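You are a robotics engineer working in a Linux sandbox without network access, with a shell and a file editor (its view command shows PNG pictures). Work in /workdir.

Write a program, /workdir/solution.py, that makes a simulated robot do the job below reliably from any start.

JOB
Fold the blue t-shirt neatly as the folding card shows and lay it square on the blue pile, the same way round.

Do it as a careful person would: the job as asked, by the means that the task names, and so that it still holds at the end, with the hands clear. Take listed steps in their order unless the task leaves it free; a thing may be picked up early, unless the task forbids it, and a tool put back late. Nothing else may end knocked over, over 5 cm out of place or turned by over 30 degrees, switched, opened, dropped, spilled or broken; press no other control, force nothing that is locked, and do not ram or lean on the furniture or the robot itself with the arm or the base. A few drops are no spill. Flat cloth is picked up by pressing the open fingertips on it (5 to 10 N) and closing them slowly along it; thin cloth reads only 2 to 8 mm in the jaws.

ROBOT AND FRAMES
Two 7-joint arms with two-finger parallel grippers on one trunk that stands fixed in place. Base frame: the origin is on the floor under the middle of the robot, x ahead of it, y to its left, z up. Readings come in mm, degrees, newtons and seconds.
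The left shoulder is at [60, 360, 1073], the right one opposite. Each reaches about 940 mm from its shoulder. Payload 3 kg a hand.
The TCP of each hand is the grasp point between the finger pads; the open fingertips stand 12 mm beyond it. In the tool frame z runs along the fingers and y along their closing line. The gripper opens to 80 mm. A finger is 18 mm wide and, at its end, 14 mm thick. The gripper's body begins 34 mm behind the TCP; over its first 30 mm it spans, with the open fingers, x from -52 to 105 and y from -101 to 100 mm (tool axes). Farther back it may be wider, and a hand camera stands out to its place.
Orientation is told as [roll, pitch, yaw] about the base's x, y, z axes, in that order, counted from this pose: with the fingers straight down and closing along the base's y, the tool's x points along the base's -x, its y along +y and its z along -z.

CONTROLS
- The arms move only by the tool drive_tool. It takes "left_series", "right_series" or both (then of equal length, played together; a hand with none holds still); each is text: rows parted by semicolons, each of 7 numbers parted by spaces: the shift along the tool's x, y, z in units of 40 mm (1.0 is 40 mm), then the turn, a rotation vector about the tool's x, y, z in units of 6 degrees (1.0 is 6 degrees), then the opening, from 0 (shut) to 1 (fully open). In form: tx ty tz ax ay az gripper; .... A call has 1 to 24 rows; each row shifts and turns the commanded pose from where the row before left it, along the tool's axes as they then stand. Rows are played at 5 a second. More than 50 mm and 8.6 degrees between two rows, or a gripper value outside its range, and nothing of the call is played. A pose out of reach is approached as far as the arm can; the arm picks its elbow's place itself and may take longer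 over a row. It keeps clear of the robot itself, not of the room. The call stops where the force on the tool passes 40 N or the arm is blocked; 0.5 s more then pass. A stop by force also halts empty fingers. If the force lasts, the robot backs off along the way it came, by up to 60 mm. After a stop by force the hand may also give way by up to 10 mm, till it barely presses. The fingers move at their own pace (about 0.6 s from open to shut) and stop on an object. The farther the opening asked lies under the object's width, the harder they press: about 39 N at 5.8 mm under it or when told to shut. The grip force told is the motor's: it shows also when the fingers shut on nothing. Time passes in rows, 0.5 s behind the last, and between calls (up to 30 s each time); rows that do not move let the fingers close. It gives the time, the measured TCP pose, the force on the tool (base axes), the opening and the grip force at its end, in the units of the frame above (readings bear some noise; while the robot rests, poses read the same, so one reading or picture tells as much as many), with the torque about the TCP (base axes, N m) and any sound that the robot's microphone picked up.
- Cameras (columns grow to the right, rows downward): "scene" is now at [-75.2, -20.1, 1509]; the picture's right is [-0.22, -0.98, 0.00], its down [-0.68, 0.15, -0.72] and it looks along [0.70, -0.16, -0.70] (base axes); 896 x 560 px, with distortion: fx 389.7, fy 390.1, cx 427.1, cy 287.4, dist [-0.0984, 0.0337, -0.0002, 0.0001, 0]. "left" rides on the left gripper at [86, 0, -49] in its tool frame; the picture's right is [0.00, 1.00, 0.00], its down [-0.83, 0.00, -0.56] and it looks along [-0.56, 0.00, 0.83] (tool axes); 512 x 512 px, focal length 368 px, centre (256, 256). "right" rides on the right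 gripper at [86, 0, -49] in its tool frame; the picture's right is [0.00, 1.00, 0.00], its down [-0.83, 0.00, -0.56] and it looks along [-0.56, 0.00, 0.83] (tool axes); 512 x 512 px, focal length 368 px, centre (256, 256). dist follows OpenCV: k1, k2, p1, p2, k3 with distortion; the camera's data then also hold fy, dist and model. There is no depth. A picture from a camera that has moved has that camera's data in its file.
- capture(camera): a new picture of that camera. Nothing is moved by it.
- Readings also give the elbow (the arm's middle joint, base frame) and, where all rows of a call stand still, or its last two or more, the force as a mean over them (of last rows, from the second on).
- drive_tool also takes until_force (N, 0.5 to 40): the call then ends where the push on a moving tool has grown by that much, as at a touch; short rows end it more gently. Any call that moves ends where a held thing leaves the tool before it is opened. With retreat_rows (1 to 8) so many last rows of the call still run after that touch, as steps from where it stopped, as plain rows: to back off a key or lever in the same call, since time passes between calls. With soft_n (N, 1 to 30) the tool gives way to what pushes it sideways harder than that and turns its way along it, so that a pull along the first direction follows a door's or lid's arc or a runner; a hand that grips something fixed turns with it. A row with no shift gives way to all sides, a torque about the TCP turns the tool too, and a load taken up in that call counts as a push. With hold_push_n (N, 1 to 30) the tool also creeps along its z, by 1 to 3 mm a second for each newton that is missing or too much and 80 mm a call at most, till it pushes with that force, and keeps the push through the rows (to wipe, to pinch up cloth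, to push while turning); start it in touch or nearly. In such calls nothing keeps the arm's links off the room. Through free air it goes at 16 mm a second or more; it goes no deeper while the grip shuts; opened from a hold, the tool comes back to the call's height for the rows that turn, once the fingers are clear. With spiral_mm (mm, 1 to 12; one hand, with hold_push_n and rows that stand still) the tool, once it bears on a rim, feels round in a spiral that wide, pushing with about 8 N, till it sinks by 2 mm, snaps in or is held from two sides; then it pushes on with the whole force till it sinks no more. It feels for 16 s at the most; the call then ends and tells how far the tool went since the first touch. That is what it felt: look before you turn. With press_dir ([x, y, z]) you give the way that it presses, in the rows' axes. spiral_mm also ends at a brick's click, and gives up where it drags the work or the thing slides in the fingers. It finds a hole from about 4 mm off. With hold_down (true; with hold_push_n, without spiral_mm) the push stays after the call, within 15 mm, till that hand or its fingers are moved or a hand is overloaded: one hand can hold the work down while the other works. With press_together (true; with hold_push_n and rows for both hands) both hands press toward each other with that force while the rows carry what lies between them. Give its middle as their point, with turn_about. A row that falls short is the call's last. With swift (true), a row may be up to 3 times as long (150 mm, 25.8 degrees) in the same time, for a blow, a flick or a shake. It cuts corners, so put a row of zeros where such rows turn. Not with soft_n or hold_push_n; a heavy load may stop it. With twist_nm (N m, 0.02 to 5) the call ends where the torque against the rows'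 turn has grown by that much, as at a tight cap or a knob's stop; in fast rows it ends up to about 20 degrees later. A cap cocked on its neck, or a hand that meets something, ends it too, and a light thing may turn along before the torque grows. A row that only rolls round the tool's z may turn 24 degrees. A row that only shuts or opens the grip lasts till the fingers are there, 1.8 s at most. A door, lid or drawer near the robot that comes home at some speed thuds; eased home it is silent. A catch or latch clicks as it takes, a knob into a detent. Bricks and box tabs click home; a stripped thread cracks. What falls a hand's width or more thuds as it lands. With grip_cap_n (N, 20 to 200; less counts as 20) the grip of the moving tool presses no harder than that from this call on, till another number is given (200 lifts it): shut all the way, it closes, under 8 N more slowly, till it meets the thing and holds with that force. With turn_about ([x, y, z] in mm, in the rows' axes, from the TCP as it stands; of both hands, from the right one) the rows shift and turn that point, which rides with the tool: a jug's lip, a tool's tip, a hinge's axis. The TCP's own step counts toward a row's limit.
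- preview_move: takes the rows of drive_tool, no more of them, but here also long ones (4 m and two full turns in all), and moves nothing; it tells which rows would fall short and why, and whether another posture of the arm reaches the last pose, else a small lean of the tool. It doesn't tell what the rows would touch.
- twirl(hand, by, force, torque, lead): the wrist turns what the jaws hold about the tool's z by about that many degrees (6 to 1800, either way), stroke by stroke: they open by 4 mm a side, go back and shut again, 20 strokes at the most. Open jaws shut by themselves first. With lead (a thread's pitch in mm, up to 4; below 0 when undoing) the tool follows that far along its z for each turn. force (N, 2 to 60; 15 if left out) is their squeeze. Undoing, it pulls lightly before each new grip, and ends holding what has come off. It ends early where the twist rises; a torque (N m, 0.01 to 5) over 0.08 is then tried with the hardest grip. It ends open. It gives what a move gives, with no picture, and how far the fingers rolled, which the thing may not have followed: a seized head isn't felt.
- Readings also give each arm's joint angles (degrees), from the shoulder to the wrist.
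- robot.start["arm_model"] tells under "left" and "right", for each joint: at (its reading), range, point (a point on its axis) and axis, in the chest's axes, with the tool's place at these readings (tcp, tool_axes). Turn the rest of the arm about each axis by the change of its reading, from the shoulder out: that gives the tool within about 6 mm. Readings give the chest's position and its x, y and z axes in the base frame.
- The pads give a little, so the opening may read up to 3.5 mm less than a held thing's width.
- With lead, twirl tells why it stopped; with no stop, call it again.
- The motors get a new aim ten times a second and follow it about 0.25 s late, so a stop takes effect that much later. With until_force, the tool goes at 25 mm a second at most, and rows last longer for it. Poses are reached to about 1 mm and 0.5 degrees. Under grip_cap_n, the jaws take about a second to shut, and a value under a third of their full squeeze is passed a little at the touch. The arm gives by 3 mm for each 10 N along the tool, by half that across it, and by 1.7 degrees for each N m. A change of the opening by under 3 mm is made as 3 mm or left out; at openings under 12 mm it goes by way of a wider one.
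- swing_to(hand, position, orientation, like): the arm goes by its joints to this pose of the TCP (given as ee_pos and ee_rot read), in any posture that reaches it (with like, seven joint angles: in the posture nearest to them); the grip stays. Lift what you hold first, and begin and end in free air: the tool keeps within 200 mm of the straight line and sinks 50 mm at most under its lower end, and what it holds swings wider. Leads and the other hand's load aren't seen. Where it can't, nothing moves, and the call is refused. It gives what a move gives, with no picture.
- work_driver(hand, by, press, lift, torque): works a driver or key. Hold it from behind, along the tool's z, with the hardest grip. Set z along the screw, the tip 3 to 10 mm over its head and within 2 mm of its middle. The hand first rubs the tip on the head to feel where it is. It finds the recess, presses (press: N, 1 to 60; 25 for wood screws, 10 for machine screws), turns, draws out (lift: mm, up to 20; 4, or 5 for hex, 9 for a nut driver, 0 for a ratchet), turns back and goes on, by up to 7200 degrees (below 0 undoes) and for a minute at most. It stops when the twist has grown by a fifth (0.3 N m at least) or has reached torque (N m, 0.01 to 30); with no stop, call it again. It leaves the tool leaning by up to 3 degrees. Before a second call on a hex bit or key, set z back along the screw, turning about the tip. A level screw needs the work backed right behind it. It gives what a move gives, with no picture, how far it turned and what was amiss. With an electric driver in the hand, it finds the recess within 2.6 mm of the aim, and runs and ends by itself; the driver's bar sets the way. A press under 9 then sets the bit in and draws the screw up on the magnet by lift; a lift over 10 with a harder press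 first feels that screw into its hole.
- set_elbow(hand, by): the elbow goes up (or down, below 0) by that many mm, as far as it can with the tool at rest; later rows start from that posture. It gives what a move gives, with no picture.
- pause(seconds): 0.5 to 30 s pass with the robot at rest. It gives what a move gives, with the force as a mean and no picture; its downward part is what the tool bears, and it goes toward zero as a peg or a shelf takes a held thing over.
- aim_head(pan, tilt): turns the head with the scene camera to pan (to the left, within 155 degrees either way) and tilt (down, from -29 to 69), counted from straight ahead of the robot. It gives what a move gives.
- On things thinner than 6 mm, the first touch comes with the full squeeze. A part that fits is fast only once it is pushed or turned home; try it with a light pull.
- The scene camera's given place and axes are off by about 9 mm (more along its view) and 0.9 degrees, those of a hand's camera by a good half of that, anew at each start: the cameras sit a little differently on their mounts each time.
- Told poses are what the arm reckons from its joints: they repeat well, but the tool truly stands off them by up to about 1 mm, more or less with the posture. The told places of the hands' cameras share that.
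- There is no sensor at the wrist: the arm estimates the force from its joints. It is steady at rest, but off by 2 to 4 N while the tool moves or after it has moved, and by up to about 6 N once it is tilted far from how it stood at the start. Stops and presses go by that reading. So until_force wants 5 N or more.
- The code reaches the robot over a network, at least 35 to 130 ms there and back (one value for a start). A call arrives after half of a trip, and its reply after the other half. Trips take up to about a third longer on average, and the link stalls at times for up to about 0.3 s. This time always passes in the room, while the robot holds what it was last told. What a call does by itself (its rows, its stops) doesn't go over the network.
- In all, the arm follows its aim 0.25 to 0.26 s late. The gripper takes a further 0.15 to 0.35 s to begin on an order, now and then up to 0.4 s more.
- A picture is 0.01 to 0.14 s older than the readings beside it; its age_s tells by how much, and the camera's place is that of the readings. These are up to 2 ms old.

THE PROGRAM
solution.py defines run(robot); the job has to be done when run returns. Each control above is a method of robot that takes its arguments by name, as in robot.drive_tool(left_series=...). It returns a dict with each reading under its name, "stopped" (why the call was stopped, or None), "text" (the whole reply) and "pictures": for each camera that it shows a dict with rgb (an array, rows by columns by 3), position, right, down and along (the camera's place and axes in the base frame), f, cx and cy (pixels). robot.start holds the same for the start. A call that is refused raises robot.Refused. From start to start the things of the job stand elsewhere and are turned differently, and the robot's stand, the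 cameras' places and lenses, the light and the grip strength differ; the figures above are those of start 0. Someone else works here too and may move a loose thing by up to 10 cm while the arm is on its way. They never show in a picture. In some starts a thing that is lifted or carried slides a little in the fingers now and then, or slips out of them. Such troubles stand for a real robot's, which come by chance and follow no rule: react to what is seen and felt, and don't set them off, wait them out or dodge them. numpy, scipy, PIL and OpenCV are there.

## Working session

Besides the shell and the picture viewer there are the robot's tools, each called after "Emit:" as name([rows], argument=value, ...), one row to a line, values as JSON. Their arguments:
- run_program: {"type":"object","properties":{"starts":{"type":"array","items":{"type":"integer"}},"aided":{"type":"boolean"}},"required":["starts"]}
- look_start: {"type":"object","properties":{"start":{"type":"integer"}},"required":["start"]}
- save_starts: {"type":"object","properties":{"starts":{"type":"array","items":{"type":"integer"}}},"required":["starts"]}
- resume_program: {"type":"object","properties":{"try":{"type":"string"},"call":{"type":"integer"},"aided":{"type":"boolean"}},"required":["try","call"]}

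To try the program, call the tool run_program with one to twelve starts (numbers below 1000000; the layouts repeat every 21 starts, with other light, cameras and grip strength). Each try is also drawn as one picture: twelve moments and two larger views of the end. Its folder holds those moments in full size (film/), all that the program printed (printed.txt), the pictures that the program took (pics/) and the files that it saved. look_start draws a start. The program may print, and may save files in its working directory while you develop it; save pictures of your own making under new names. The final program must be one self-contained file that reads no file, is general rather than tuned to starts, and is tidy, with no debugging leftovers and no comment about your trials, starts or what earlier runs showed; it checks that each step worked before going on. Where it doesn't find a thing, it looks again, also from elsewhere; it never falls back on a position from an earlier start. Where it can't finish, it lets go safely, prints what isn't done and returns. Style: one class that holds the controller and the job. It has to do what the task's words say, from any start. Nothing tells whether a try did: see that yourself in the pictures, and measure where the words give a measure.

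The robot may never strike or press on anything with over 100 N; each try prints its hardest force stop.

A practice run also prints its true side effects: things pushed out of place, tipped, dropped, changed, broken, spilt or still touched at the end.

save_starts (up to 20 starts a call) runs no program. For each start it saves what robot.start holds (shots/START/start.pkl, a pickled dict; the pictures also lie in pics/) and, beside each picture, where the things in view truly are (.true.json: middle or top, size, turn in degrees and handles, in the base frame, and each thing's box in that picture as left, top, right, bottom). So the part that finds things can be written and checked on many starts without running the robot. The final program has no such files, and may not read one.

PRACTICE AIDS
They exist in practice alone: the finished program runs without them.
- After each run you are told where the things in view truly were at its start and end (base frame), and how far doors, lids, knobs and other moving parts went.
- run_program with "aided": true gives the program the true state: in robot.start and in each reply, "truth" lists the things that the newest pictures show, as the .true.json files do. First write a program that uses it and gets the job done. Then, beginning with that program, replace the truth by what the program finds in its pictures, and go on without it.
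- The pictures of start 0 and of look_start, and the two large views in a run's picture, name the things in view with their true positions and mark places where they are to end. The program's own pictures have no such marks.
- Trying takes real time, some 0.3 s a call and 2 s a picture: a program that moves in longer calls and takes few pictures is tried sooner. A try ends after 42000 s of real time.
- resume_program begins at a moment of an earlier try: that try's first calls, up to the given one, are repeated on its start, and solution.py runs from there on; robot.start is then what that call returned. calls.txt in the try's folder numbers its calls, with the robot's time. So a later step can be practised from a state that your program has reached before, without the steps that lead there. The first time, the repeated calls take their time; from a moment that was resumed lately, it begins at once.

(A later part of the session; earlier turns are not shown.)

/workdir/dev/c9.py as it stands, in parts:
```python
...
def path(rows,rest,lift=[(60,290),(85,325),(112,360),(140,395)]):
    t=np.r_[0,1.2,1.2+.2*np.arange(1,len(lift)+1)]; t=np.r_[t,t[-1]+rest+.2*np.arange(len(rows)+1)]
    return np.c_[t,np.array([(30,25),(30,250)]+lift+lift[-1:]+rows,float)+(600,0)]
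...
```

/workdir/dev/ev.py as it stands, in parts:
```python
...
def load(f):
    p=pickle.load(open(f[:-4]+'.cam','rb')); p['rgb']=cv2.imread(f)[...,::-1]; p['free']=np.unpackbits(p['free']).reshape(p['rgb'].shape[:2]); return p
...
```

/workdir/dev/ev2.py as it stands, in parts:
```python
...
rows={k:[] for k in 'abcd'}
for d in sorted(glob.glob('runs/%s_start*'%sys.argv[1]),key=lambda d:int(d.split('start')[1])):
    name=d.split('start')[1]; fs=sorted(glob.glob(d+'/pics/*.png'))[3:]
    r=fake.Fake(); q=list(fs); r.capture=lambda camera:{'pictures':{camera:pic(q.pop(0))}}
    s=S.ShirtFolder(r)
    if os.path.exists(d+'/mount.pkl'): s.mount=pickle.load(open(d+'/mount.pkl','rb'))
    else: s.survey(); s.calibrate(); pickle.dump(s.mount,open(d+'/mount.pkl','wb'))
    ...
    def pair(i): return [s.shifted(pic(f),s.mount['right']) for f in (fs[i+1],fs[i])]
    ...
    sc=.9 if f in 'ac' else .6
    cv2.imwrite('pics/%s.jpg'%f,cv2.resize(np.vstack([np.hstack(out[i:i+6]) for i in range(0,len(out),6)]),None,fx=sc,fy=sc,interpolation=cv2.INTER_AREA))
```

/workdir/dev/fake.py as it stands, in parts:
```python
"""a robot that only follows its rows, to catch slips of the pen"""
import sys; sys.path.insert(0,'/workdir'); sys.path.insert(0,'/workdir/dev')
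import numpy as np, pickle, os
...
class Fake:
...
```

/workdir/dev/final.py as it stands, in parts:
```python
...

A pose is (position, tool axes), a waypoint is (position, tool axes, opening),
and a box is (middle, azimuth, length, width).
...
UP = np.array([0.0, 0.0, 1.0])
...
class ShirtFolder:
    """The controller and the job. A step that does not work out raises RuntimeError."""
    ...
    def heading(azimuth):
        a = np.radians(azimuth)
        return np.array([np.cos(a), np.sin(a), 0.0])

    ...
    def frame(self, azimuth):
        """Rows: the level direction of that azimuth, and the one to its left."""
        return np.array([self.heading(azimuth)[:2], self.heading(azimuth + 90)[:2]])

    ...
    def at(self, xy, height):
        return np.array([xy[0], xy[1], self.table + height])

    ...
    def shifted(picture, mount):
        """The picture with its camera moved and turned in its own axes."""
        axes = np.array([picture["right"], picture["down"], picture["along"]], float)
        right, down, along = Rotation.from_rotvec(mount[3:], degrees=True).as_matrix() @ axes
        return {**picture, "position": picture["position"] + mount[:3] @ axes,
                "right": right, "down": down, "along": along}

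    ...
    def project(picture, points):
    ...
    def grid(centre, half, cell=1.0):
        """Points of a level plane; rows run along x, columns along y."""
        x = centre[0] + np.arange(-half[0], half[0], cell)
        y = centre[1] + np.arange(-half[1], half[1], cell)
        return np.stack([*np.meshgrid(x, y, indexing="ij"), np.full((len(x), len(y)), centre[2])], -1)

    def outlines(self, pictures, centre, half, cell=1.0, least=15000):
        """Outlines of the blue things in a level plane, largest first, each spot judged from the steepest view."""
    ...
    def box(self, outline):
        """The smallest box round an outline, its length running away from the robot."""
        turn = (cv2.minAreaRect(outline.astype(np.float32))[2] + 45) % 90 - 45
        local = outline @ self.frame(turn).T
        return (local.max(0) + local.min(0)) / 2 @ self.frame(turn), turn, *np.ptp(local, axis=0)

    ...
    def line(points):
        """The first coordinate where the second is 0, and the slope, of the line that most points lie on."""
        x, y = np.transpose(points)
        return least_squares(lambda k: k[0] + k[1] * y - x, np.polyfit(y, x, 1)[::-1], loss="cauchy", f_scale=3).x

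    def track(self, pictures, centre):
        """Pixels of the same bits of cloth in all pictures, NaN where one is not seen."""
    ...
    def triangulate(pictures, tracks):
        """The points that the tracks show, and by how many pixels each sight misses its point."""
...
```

View /workdir/pics/c.jpg

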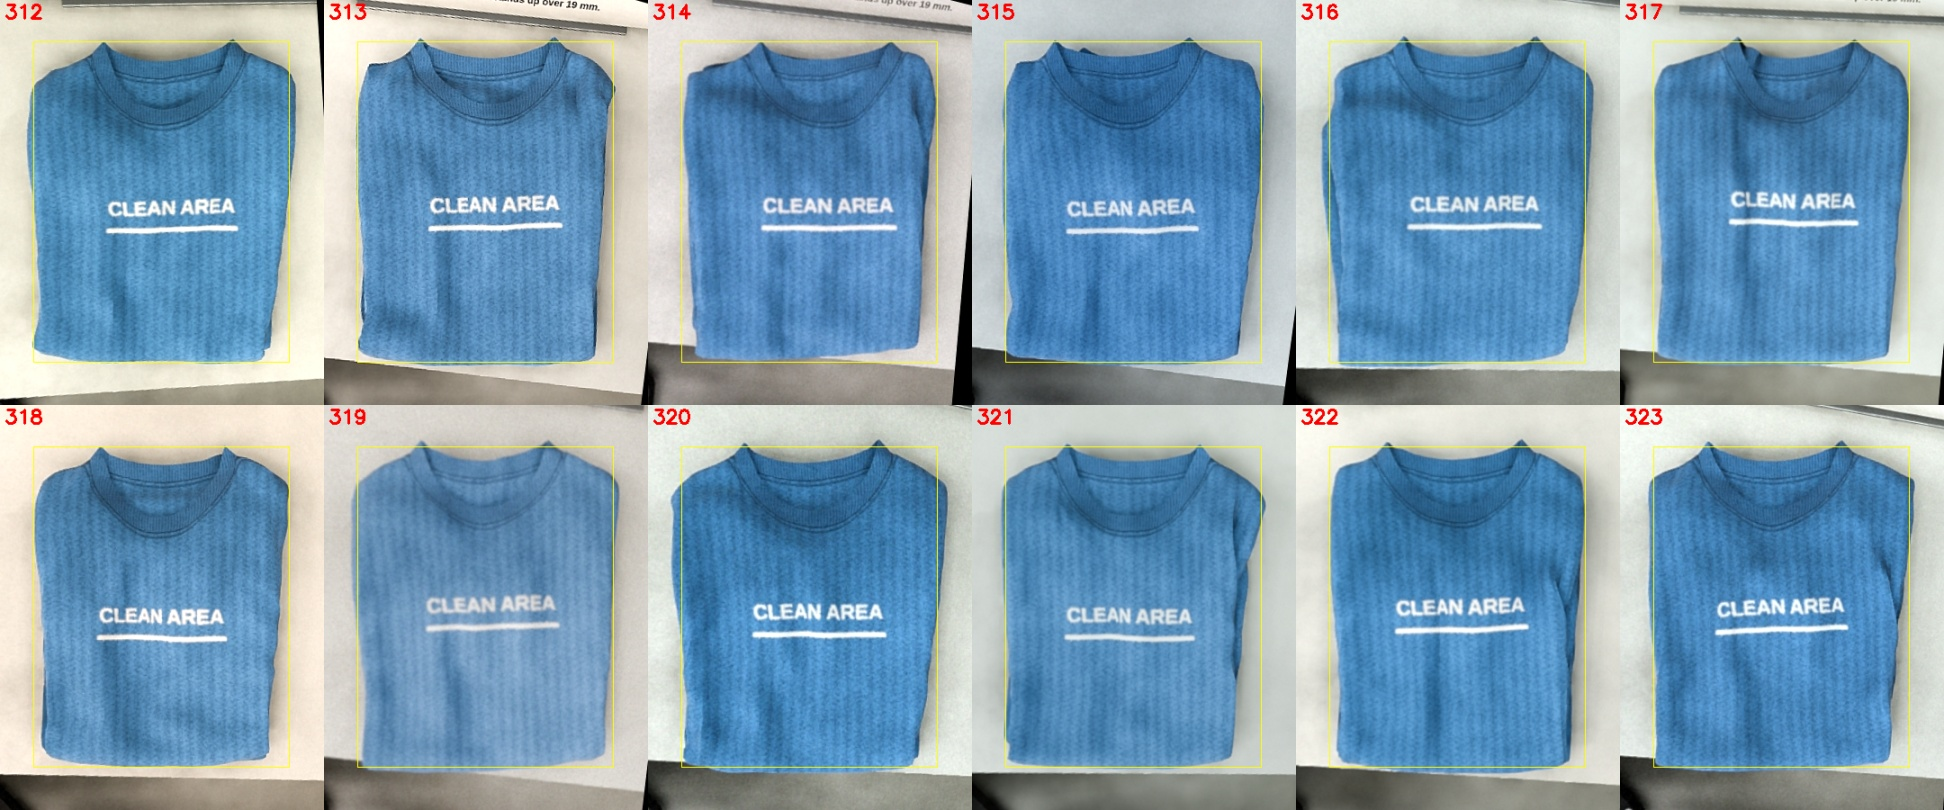

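View /workdir/pics/e.jpg

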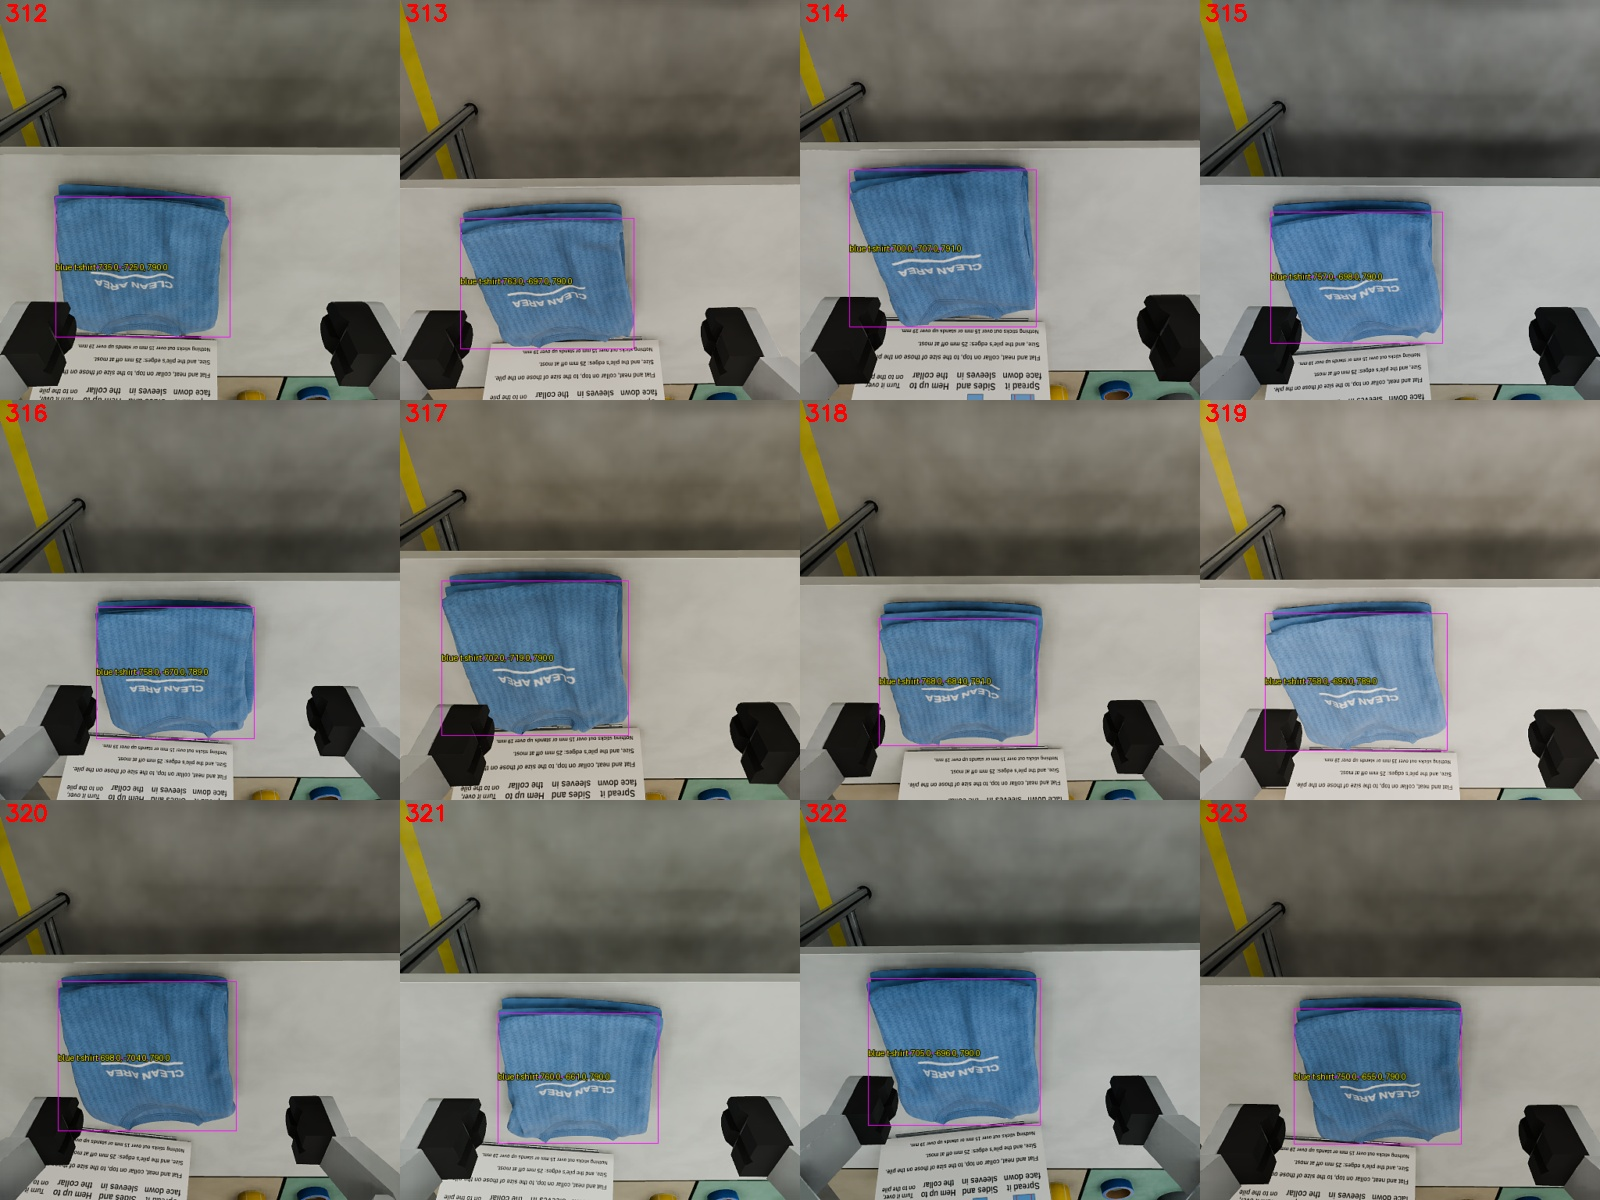

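View /workdir/pics/d.jpg

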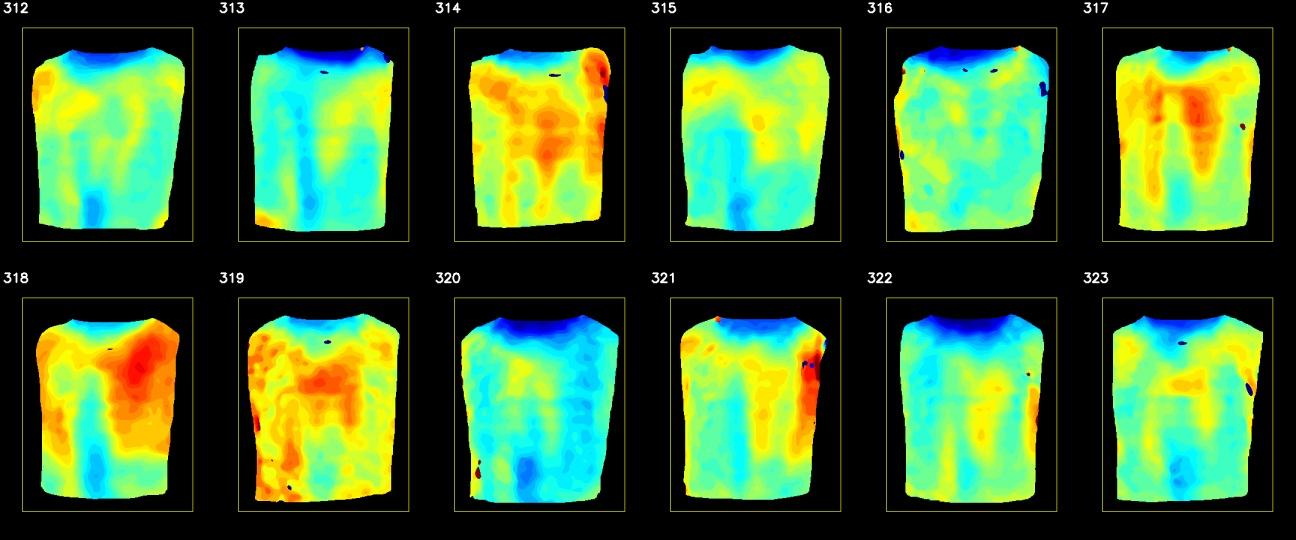

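```bash
cd /workdir; cat > dev/st.py <<'EOF'
"""strip, packet and final shapes of unaided runs: st.py batch..."""
import sys; sys.path.insert(0,'/workdir'); sys.path.insert(0,'/workdir/dev')
import numpy as np, os, json, cv2, glob, pickle
import fake, final as S
fake.S=S; UP=S.UP
def pic(f):
    j=json.load(open(f[:-4]+'.json')); j={k:(np.array(v) if isinstance(v,list) else v) for k,v in j.items()}
    j['rgb']=cv2.imread(f)[...,::-1].copy(); j['free']=np.ones(j['rgb'].shape[:2],np.uint8); return j
def top(s,P,c,half):
    pl=s.grid(c,half); best=np.zeros(pl.shape[:2],np.float32); out=np.zeros(pl.shape,np.uint8)
    for p in P:
        px=s.project(p,pl); ray=p['position']-pl; st=ray[...,2]/np.linalg.norm(ray,axis=-1)*cv2.remap(p['free'],px,None,0)
        im=cv2.remap(np.ascontiguousarray(p['rgb'][...,::-1]),px,None,1); out=np.where((st>best)[...,None],im,out); best=np.maximum(best,st)
    return np.ascontiguousarray(cv2.convertScaleAbs(out,alpha=190/np.percentile(out[100:-100,100:-100,0],60))[::-1,::-1])
T=[];U=[];D={}
for b in sys.argv[1:]:
  for d in sorted(glob.glob('runs/%s_start*'%b),key=lambda d:int(d.split('start')[1])):
    name=d.split('start')[1]; fs=sorted(glob.glob(d+'/pics/*.png'))[3:]
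    s=S.ShirtFolder(fake.Fake()); s.mount=pickle.load(open(d+'/mount.pkl','rb')); s.table=740.
    lefts=[i for i,f in enumerate(fs) if 'left' in f]
    def two(i):
        P=[s.shifted(pic(f),s.mount[h]) for f,h in zip(fs[i:i+2],S.HANDS)]
        for p in P: p['free'][355:,:150]=0; p['free'][355:,-150:]=0
        return P
    P=two(lefts[-2]); e=P[0]['position'][0]-30; c=s.at((e+170,0),10); o=s.outlines(P,c,(200,400))[0]; im=top(s,P,c,(190,390)); cv2.putText(im,name,(5,25),0,.9,(0,0,255),2); T.append(im)
    y0=o[:,1].min(); ext=lambda o,y:(lambda x:(x.min(),x.max()))(o[abs(o[:,1]-y)<12,0])
    sx=np.array([ext(o,y0+v) for v in (70,140,250,368,500,640)])
    P=two(lefts[-1]); c=s.at((max(e+124,660),200),14); o=s.outlines(P,c,(200,260))[0]; im=top(s,P,c,(190,230)); cv2.putText(im,name,(5,25),0,.9,(0,0,255),2); U.append(im)
    y0=o[:,1].min(); px=np.array([ext(o,y0+v) for v in (290,220,120,35)])
    P=[s.shifted(pic(f),s.mount['right']) for f in (fs[-1],fs[-2])]; c=np.array([*(P[0]['position']+(15,20,0))[:2],780.]); t=s.track(P,c); c[2]=np.median(s.triangulate(P,t)[0][:,2])
    o=s.outlines(P[:1],c,(270,220),least=50000)[0]; mid,turn=s.box(o)[:2]
    xs=np.arange(-155,125,5)
    def sides(turn):
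        q=(o-mid)@s.frame(turn).T; return [np.array([(sg*q[abs(q[:,0]-x)<3,1]).max() for x in xs]) for sg in (1,-1)]
    le,ri=sides(turn); boxed=max(le.max()-np.median(le),ri.max()-np.median(ri))
    turn+=np.degrees(np.arctan(s.line(np.c_[(le-ri)/2,xs])[1])); le,ri=sides(turn)
    off=[(v-np.polyval(s.line(np.c_[v,xs])[::-1],xs)).max() for v in (le,ri)]
    w=le+ri; fw=[w[abs(xs-x)<13].max() for x in (110,40,-60,-145)]
    D[name]=np.r_[np.ptp(sx,axis=1),np.ptp(px,axis=1),fw,le.max()-np.median(le),ri.max()-np.median(ri),*off,boxed]
    print(name,'strip %3.0f %3.0f %3.0f |%3.0f| %3.0f %3.0f  packet %3.0f %3.0f %3.0f %3.0f  final %3.0f %3.0f %3.0f %3.0f  jut L%3.0f R%3.0f  off line L%3.0f R%3.0f  boxed %2.0f'%tuple(D[name]),' strip near',(sx[:,0]-e).round().astype(int),'far',(sx[:,1]-e).round().astype(int),flush=True)
A=np.array(list(D.values())); print('mean',A.mean(0).round()); print('std ',A.std(0).round())
for f,out,n,sc in (('a',T,4,.6),('b',U,6,.68)):
    while len(out)%n: out.append(out[0]*0)
    cv2.imwrite('pics/%s.jpg'%f,cv2.resize(np.vstack([np.hstack(out[i:i+n]) for i in range(0,len(out),n)]),None,fx=sc,fy=sc,interpolation=cv2.INTER_AREA))
EOF
python dev/st.py 042 045
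```

```text
300 strip 253 253 251 |250| 251 247  packet 265 254 249 256  final 281 277 264 252  jut L  6 R  7  off line L  2 R  2  boxed 12  strip near [19 14  9  7 11 27] far [272 267 260 257 262 274]
301 strip 262 260 261 |257| 259 257  packet 295 299 279 266  final 293 294 277 266  jut L  7 R  7  off line L  7 R  2  boxed  9  strip near [11  8  4  4  5  8] far [273 268 265 261 264 265]
302 strip 259 257 257 |259| 263 262  packet 277 286 265 264  final 279 274 264 259  jut L  5 R  8  off line L  1 R  2  boxed  9  strip near [ 9  4 -2 -5 -6 -2] far [268 261 255 254 257 260]
303 strip 267 267 264 |259| 255 254  packet 288 285 275 267  final 286 284 271 263  jut L  7 R  7  off line L  4 R  2  boxed  9  strip near [21 15  9  8 11 16] far [288 282 273 267 266 270]
304 strip 259 254 252 |249| 250 241  packet 257 259 259 253  final 275 274 257 255  jut L  7 R  6  off line L  1 R  5  boxed  8  strip near [20 16 10  8  9 24] far [279 270 262 257 259 265]
305 strip 254 259 263 |263| 257 266  packet 333 322 291 272  final 286 291 282 268  jut L  7 R  4  off line L  3 R  1  boxed  8  strip near [22 19 13 11 14 21] far [276 278 276 274 271 287]
306 strip 258 255 249 |248| 245 248  packet 263 268 261 254  final 274 269 256 256  jut L  5 R 11  off line L  3 R  4  boxed 10  strip near [16 11  6  2  9 15] far [274 266 255 250 254 263]
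307 strip 258 260 257 |254| 251 253  packet 278 278 268 261  final 285 277 263 254  jut L 10 R  8  off line L  3 R  1  boxed 13  strip near [16 11  9  9  9 14] far [274 271 266 263 260 267]
308 strip 250 257 253 |250| 253 248  packet 270 279 260 257  final 280 274 264 256  jut L  5 R  9  off line L  2 R  1  boxed 14  strip near [20 16 11 11 12 17] far [270 273 264 261 265 265]
309 strip 256 255 249 |248| 247 248  packet 293 299 272 255  final 300 294 268 255  jut L 12 R 11  off line L  4 R  2  boxed 17  strip near [20 16 13 11 14 22] far [276 271 262 259 261 270]
310 strip 252 260 266 |264| 263 264  packet 305 303 287 271  final 300 299 277 272  jut L  9 R  8  off line L  4 R  4  boxed 10  strip near [13  7  2  0  1  1] far [265 267 268 264 264 265]
311 strip 256 255 257 |262| 264 261  packet 290 288 272 259  final 280 279 265 260  jut L  5 R  8  off line L  4 R  1  boxed  7  strip near [ 8  5 -2 -6 -7  1] far [264 260 255 256 257 262]
312 strip 262 263 259 |256| 256 264  packet 303 299 275 264  final 294 293 270 262  jut L 11 R  8  off line L  9 R  1  boxed 11  strip near [10  7  4  4  8 11] far [272 270 263 260 264 275]
313 strip 248 251 249 |253| 250 259  packet 256 256 250 253  final 280 275 263 263  jut L  5 R 10  off line L  5 R  5  boxed 13  strip near [19 12  7  3  9 15] far [267 263 256 256 259 274]
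314 strip 264 259 249 |239| 237 251  packet 265 264 261 252  final 277 270 257 251  jut L  7 R 12  off line L  2 R  2  boxed 13  strip near [15  9  1 -3  3 15] far [279 268 250 236 240 266]
315 strip 258 257 255 |254| 256 261  packet 268 268 265 262  final 289 285 272 258  jut L  4 R  6  off line L  2 R  2  boxed 10  strip near [16 10  6  2  1  4] far [274 267 261 256 257 265]
316 strip 257 259 256 |260| 252 246  packet 286 291 281 263  final 289 296 280 256  jut L  9 R  7  off line L  3 R  2  boxed  9  strip near [23 16  9  6 10 18] far [280 275 265 266 262 264]
317 strip 254 254 256 |262| 259 262  packet 275 272 270 265  final 281 278 260 256  jut L  8 R  8  off line L  6 R  2  boxed 11  strip near [10  6  1 -3 -3 -3] far [264 260 257 259 256 259]
318 strip 252 251 249 |252| 257 249  packet 282 285 265 256  final 279 271 256 251  jut L 10 R  8  off line L  5 R  2  boxed 10  strip near [19 14 10 11  5 17] far [271 265 259 263 262 266]
319 strip 263 264 265 |268| 266 262  packet 280 286 282 274  final 295 290 276 269  jut L  5 R  9  off line L  4 R  1  boxed  8  strip near [11  6  1 -2 -2  5] far [274 270 266 266 264 267]
320 strip 263 263 259 |255| 250 253  packet 315 298 275 258  final 305 300 276 259  jut L 10 R 10  off line L  4 R  2  boxed 13  strip near [11  7  3  2  1  5] far [274 270 262 257 251 258]
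321 strip 251 251 253 |249| 247 252  packet 264 270 267 258  final 291 273 258 254  jut L 11 R 18  off line L  4 R 10  boxed 24  strip near [17 11  4  2  7 16] far [268 262 257 251 254 268]
322 strip 248 247 250 |248| 256 259  packet 275 276 258 252  final 280 276 261 258  jut L  6 R  9  off line L  4 R  2  boxed 10  strip near [16 12  6  4  2  5] far [264 259 256 252 258 264]
323 strip 258 258 260 |257| 256 256  packet 284 286 274 266  final 293 284 268 261  jut L  6 R 12  off line L  3 R  3  boxed 17  strip near [13  8  0 -3 -1  4] far [271 266 260 254 255 260]
mean [257. 257. 256. 255. 254. 255. 282. 282. 269. 261. 286. 282. 267. 259.
   7.   9.   4.   3.  11.]
std  [ 5.  5.  5.  7.  7.  7. 18. 16. 10.  6.  8. 10.  8.  6.  2.  3.  2.  2.
  4.]
```

View /workdir/pics/a.jpg

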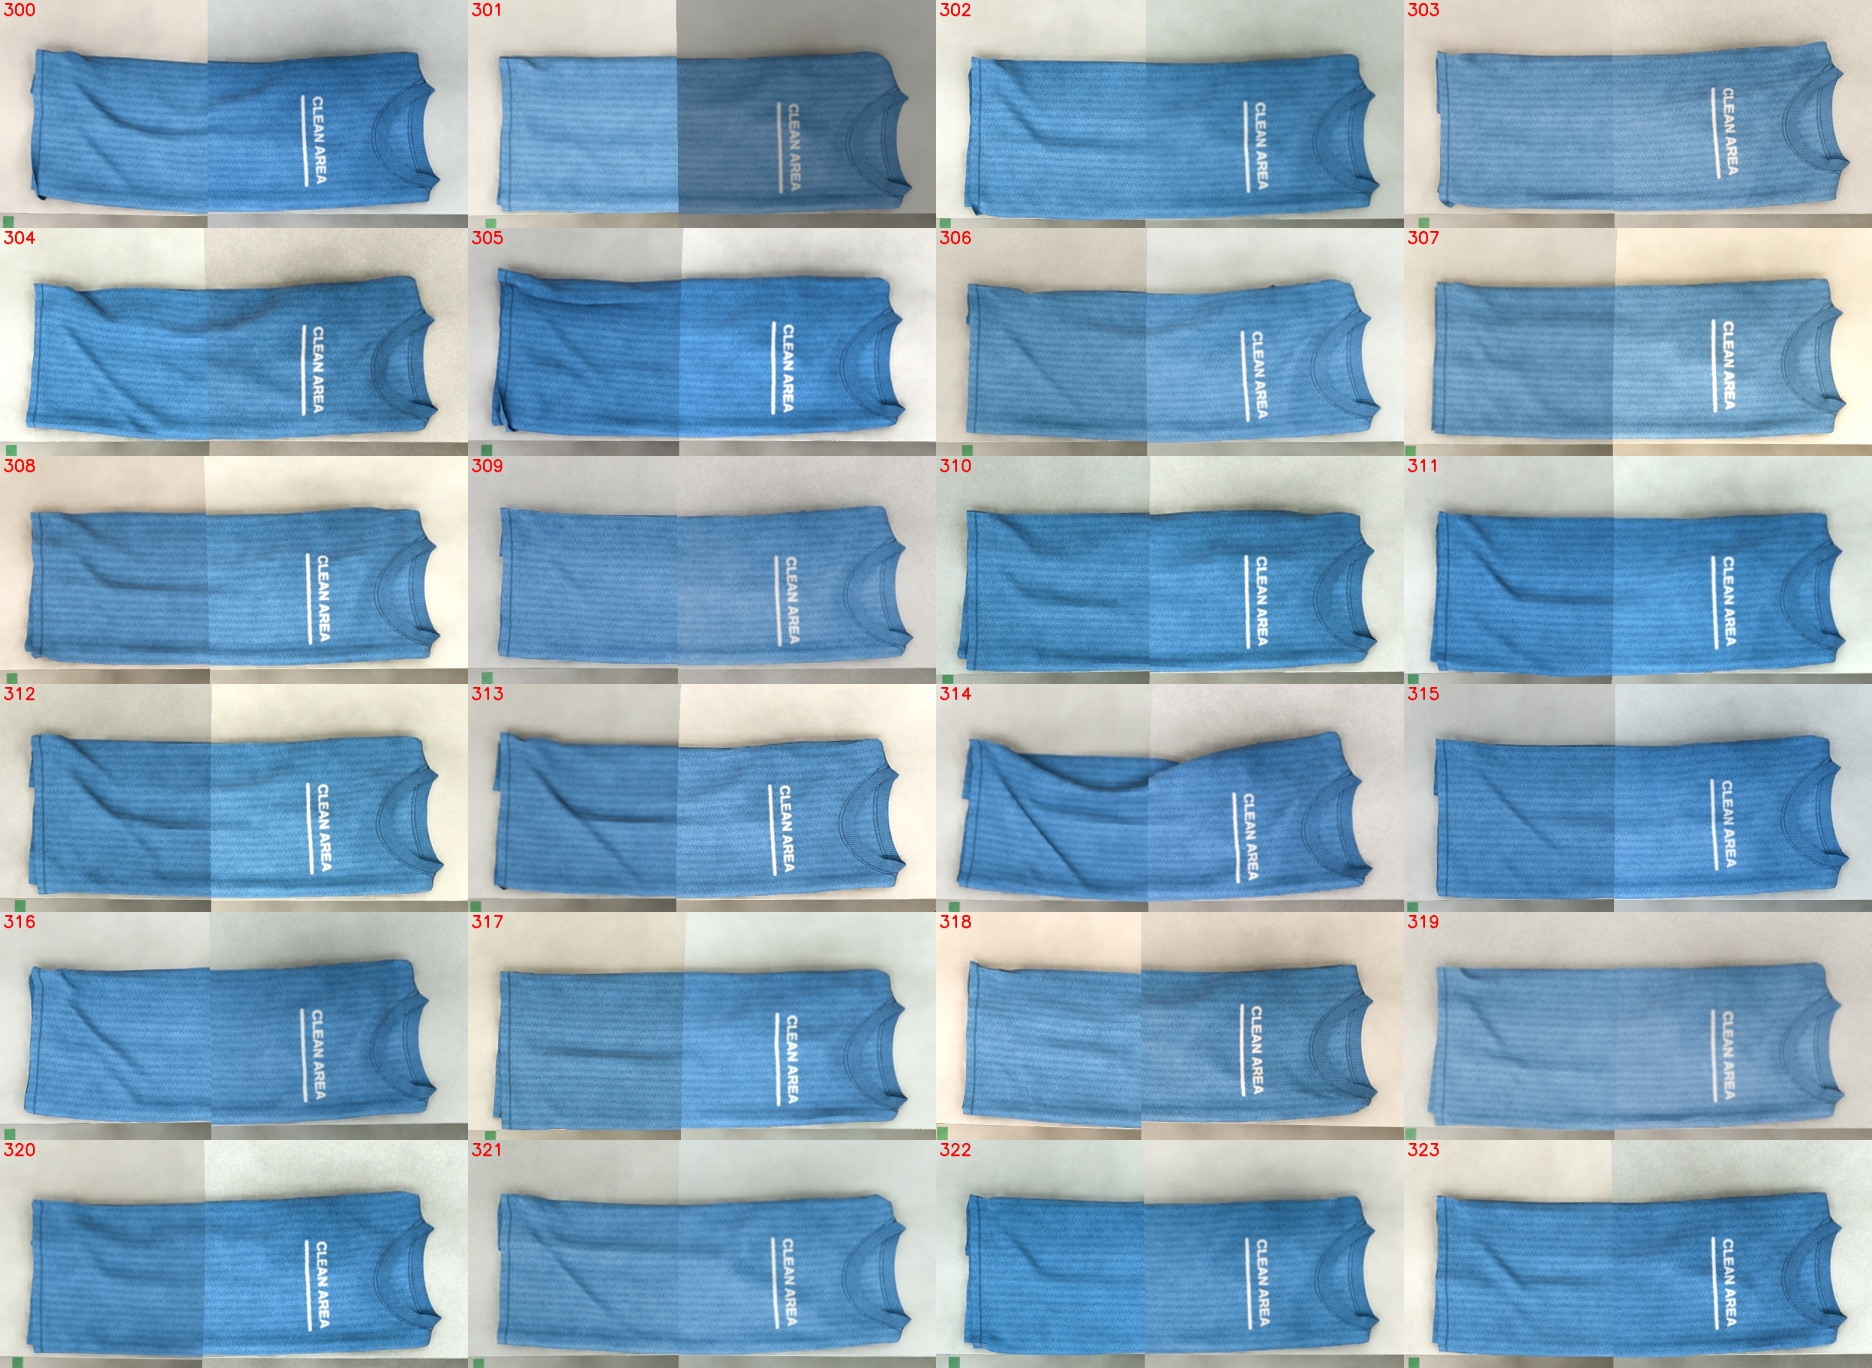

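View /workdir/pics/b.jpg

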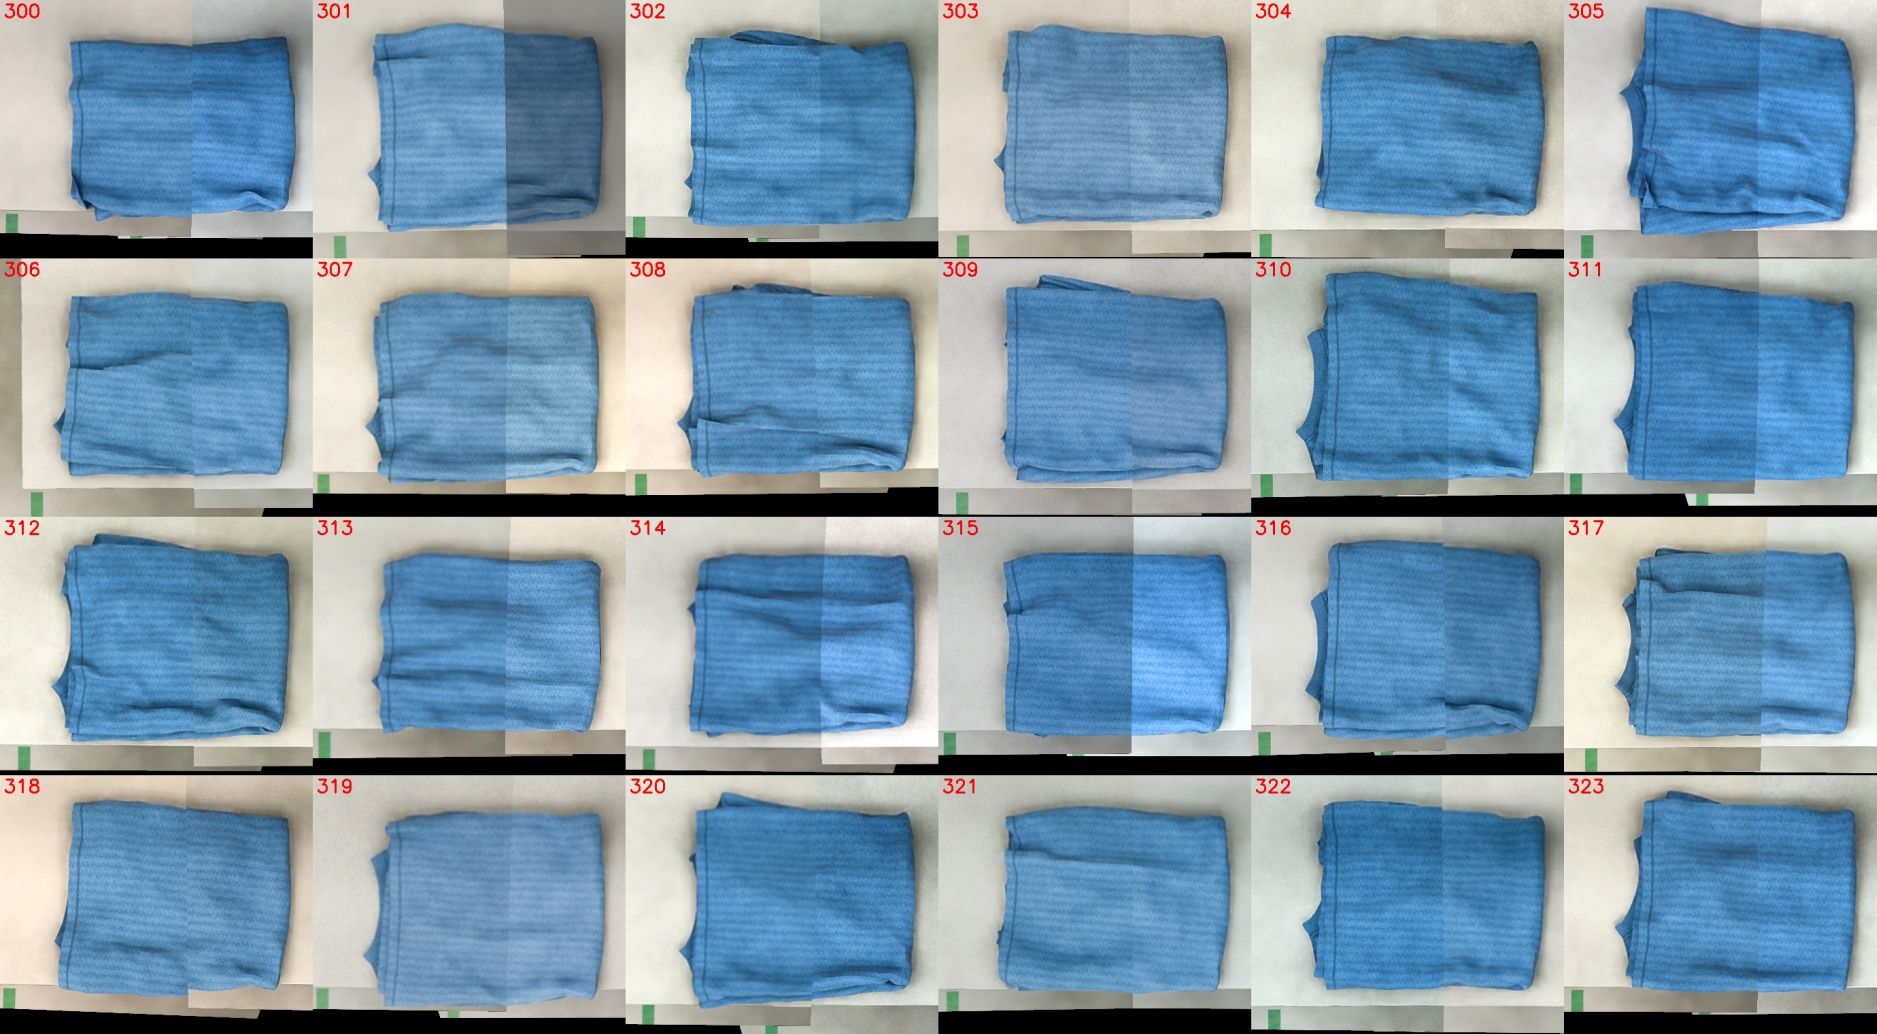

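```bash
cd /workdir; cat > dev/band.py <<'EOF'
import sys; sys.path.insert(0,'/workdir'); sys.path.insert(0,'/workdir/dev')
import numpy as np, json, cv2, glob, pickle
import fake, final as S
fake.S=S; UP=S.UP
def pic(f):
    j=json.load(open(f[:-4]+'.json')); j={k:(np.array(v) if isinstance(v,list) else v) for k,v in j.items()}
    j['rgb']=cv2.imread(f)[...,::-1].copy(); j['free']=np.ones(j['rgb'].shape[:2],np.uint8); return j
T=[]
for d in sorted(glob.glob('runs/%s_start*'%sys.argv[1])):
    fs=sorted(glob.glob(d+'/pics/*.png'))[3:]; s=S.ShirtFolder(fake.Fake()); m=pickle.load(open(d+'/mount.pkl','rb'))['right']
    k=[i for i,f in enumerate(fs) if 'left' in f][-1]; pair=lambda i:[s.shifted(pic(f),m) for f in (fs[i+1],fs[i])]
    P=pair(k-2); c=np.array([*(P[0]['position']+(15,20,0))[:2],780.]); c[2]=np.median(s.triangulate(P,s.track(P,c))[0][:,2])
    mid,turn,L,W=s.box(s.outlines(P[:1],c,(270,220),least=50000)[0]); P=pair(k+2)
    A=np.array([s.heading(turn),s.heading(turn+90),UP]); flat=s.grid((0,0,0),(215,180))@A+(*mid,c[2]+24)
    im=cv2.remap(np.ascontiguousarray(P[0]['rgb'][...,::-1]),s.project(P[0],flat),None,cv2.INTER_CUBIC); im=cv2.convertScaleAbs(im,alpha=200/np.percentile(im[100:350,80:280,0],60))
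    for g,col in ((0,(0,255,255)),(25,(0,0,255)),(-25,(0,0,255))):
        cv2.rectangle(im,(int(180-W/2-g),int(215-L/2-g)),(int(180+W/2+g),int(215+L/2+g)),col,1)
    im=np.ascontiguousarray(im[::-1,::-1]); cv2.putText(im,d.split('start')[1],(150,300),0,.7,(255,255,255),2); T.append(im)
cv2.imwrite('pics/f.jpg',cv2.resize(np.vstack([np.hstack(T[i:i+4]) for i in range(0,12,4)]),None,fx=1.15,fy=1.15))
EOF
python dev/band.py 045; awk '{d=$2-p; p=$2; printf "%s:%s(%.1f) ", $1, substr($4,1,3), d}' runs/045_start316/calls.txt | tr ' ' '\n' | sed -n 70,104p | tr '\n' ' '
```

```text
70:dri(1.3) 71:dri(1.6) 72:swi(2.8) 73:dri(1.7) 74:cap(0.1) 75:dri(1.8) 76:cap(0.0) 77:dri(1.5) 78:dri(2.1) 79:dri(0.9) 80:dri(1.0) 81:dri(1.7) 82:dri(1.1) 83:dri(2.1) 84:cap(0.1) 85:dri(1.8) 86:cap(0.0) 87:dri(1.5) 88:dri(2.0) 89:dri(0.9) 90:dri(1.0) 91:dri(4.5) 92:dri(1.7) 93:dri(1.5) 94:cap(0.1) 95:dri(0.9) 96:cap(0.1) 97:dri(2.0) 98:cap(0.0) 99:cap(0.1) 100:dri(2.2) 101:dri(1.5) 102:dri(1.0) 103:dri(3.2) 104:dri(1.0) 
```

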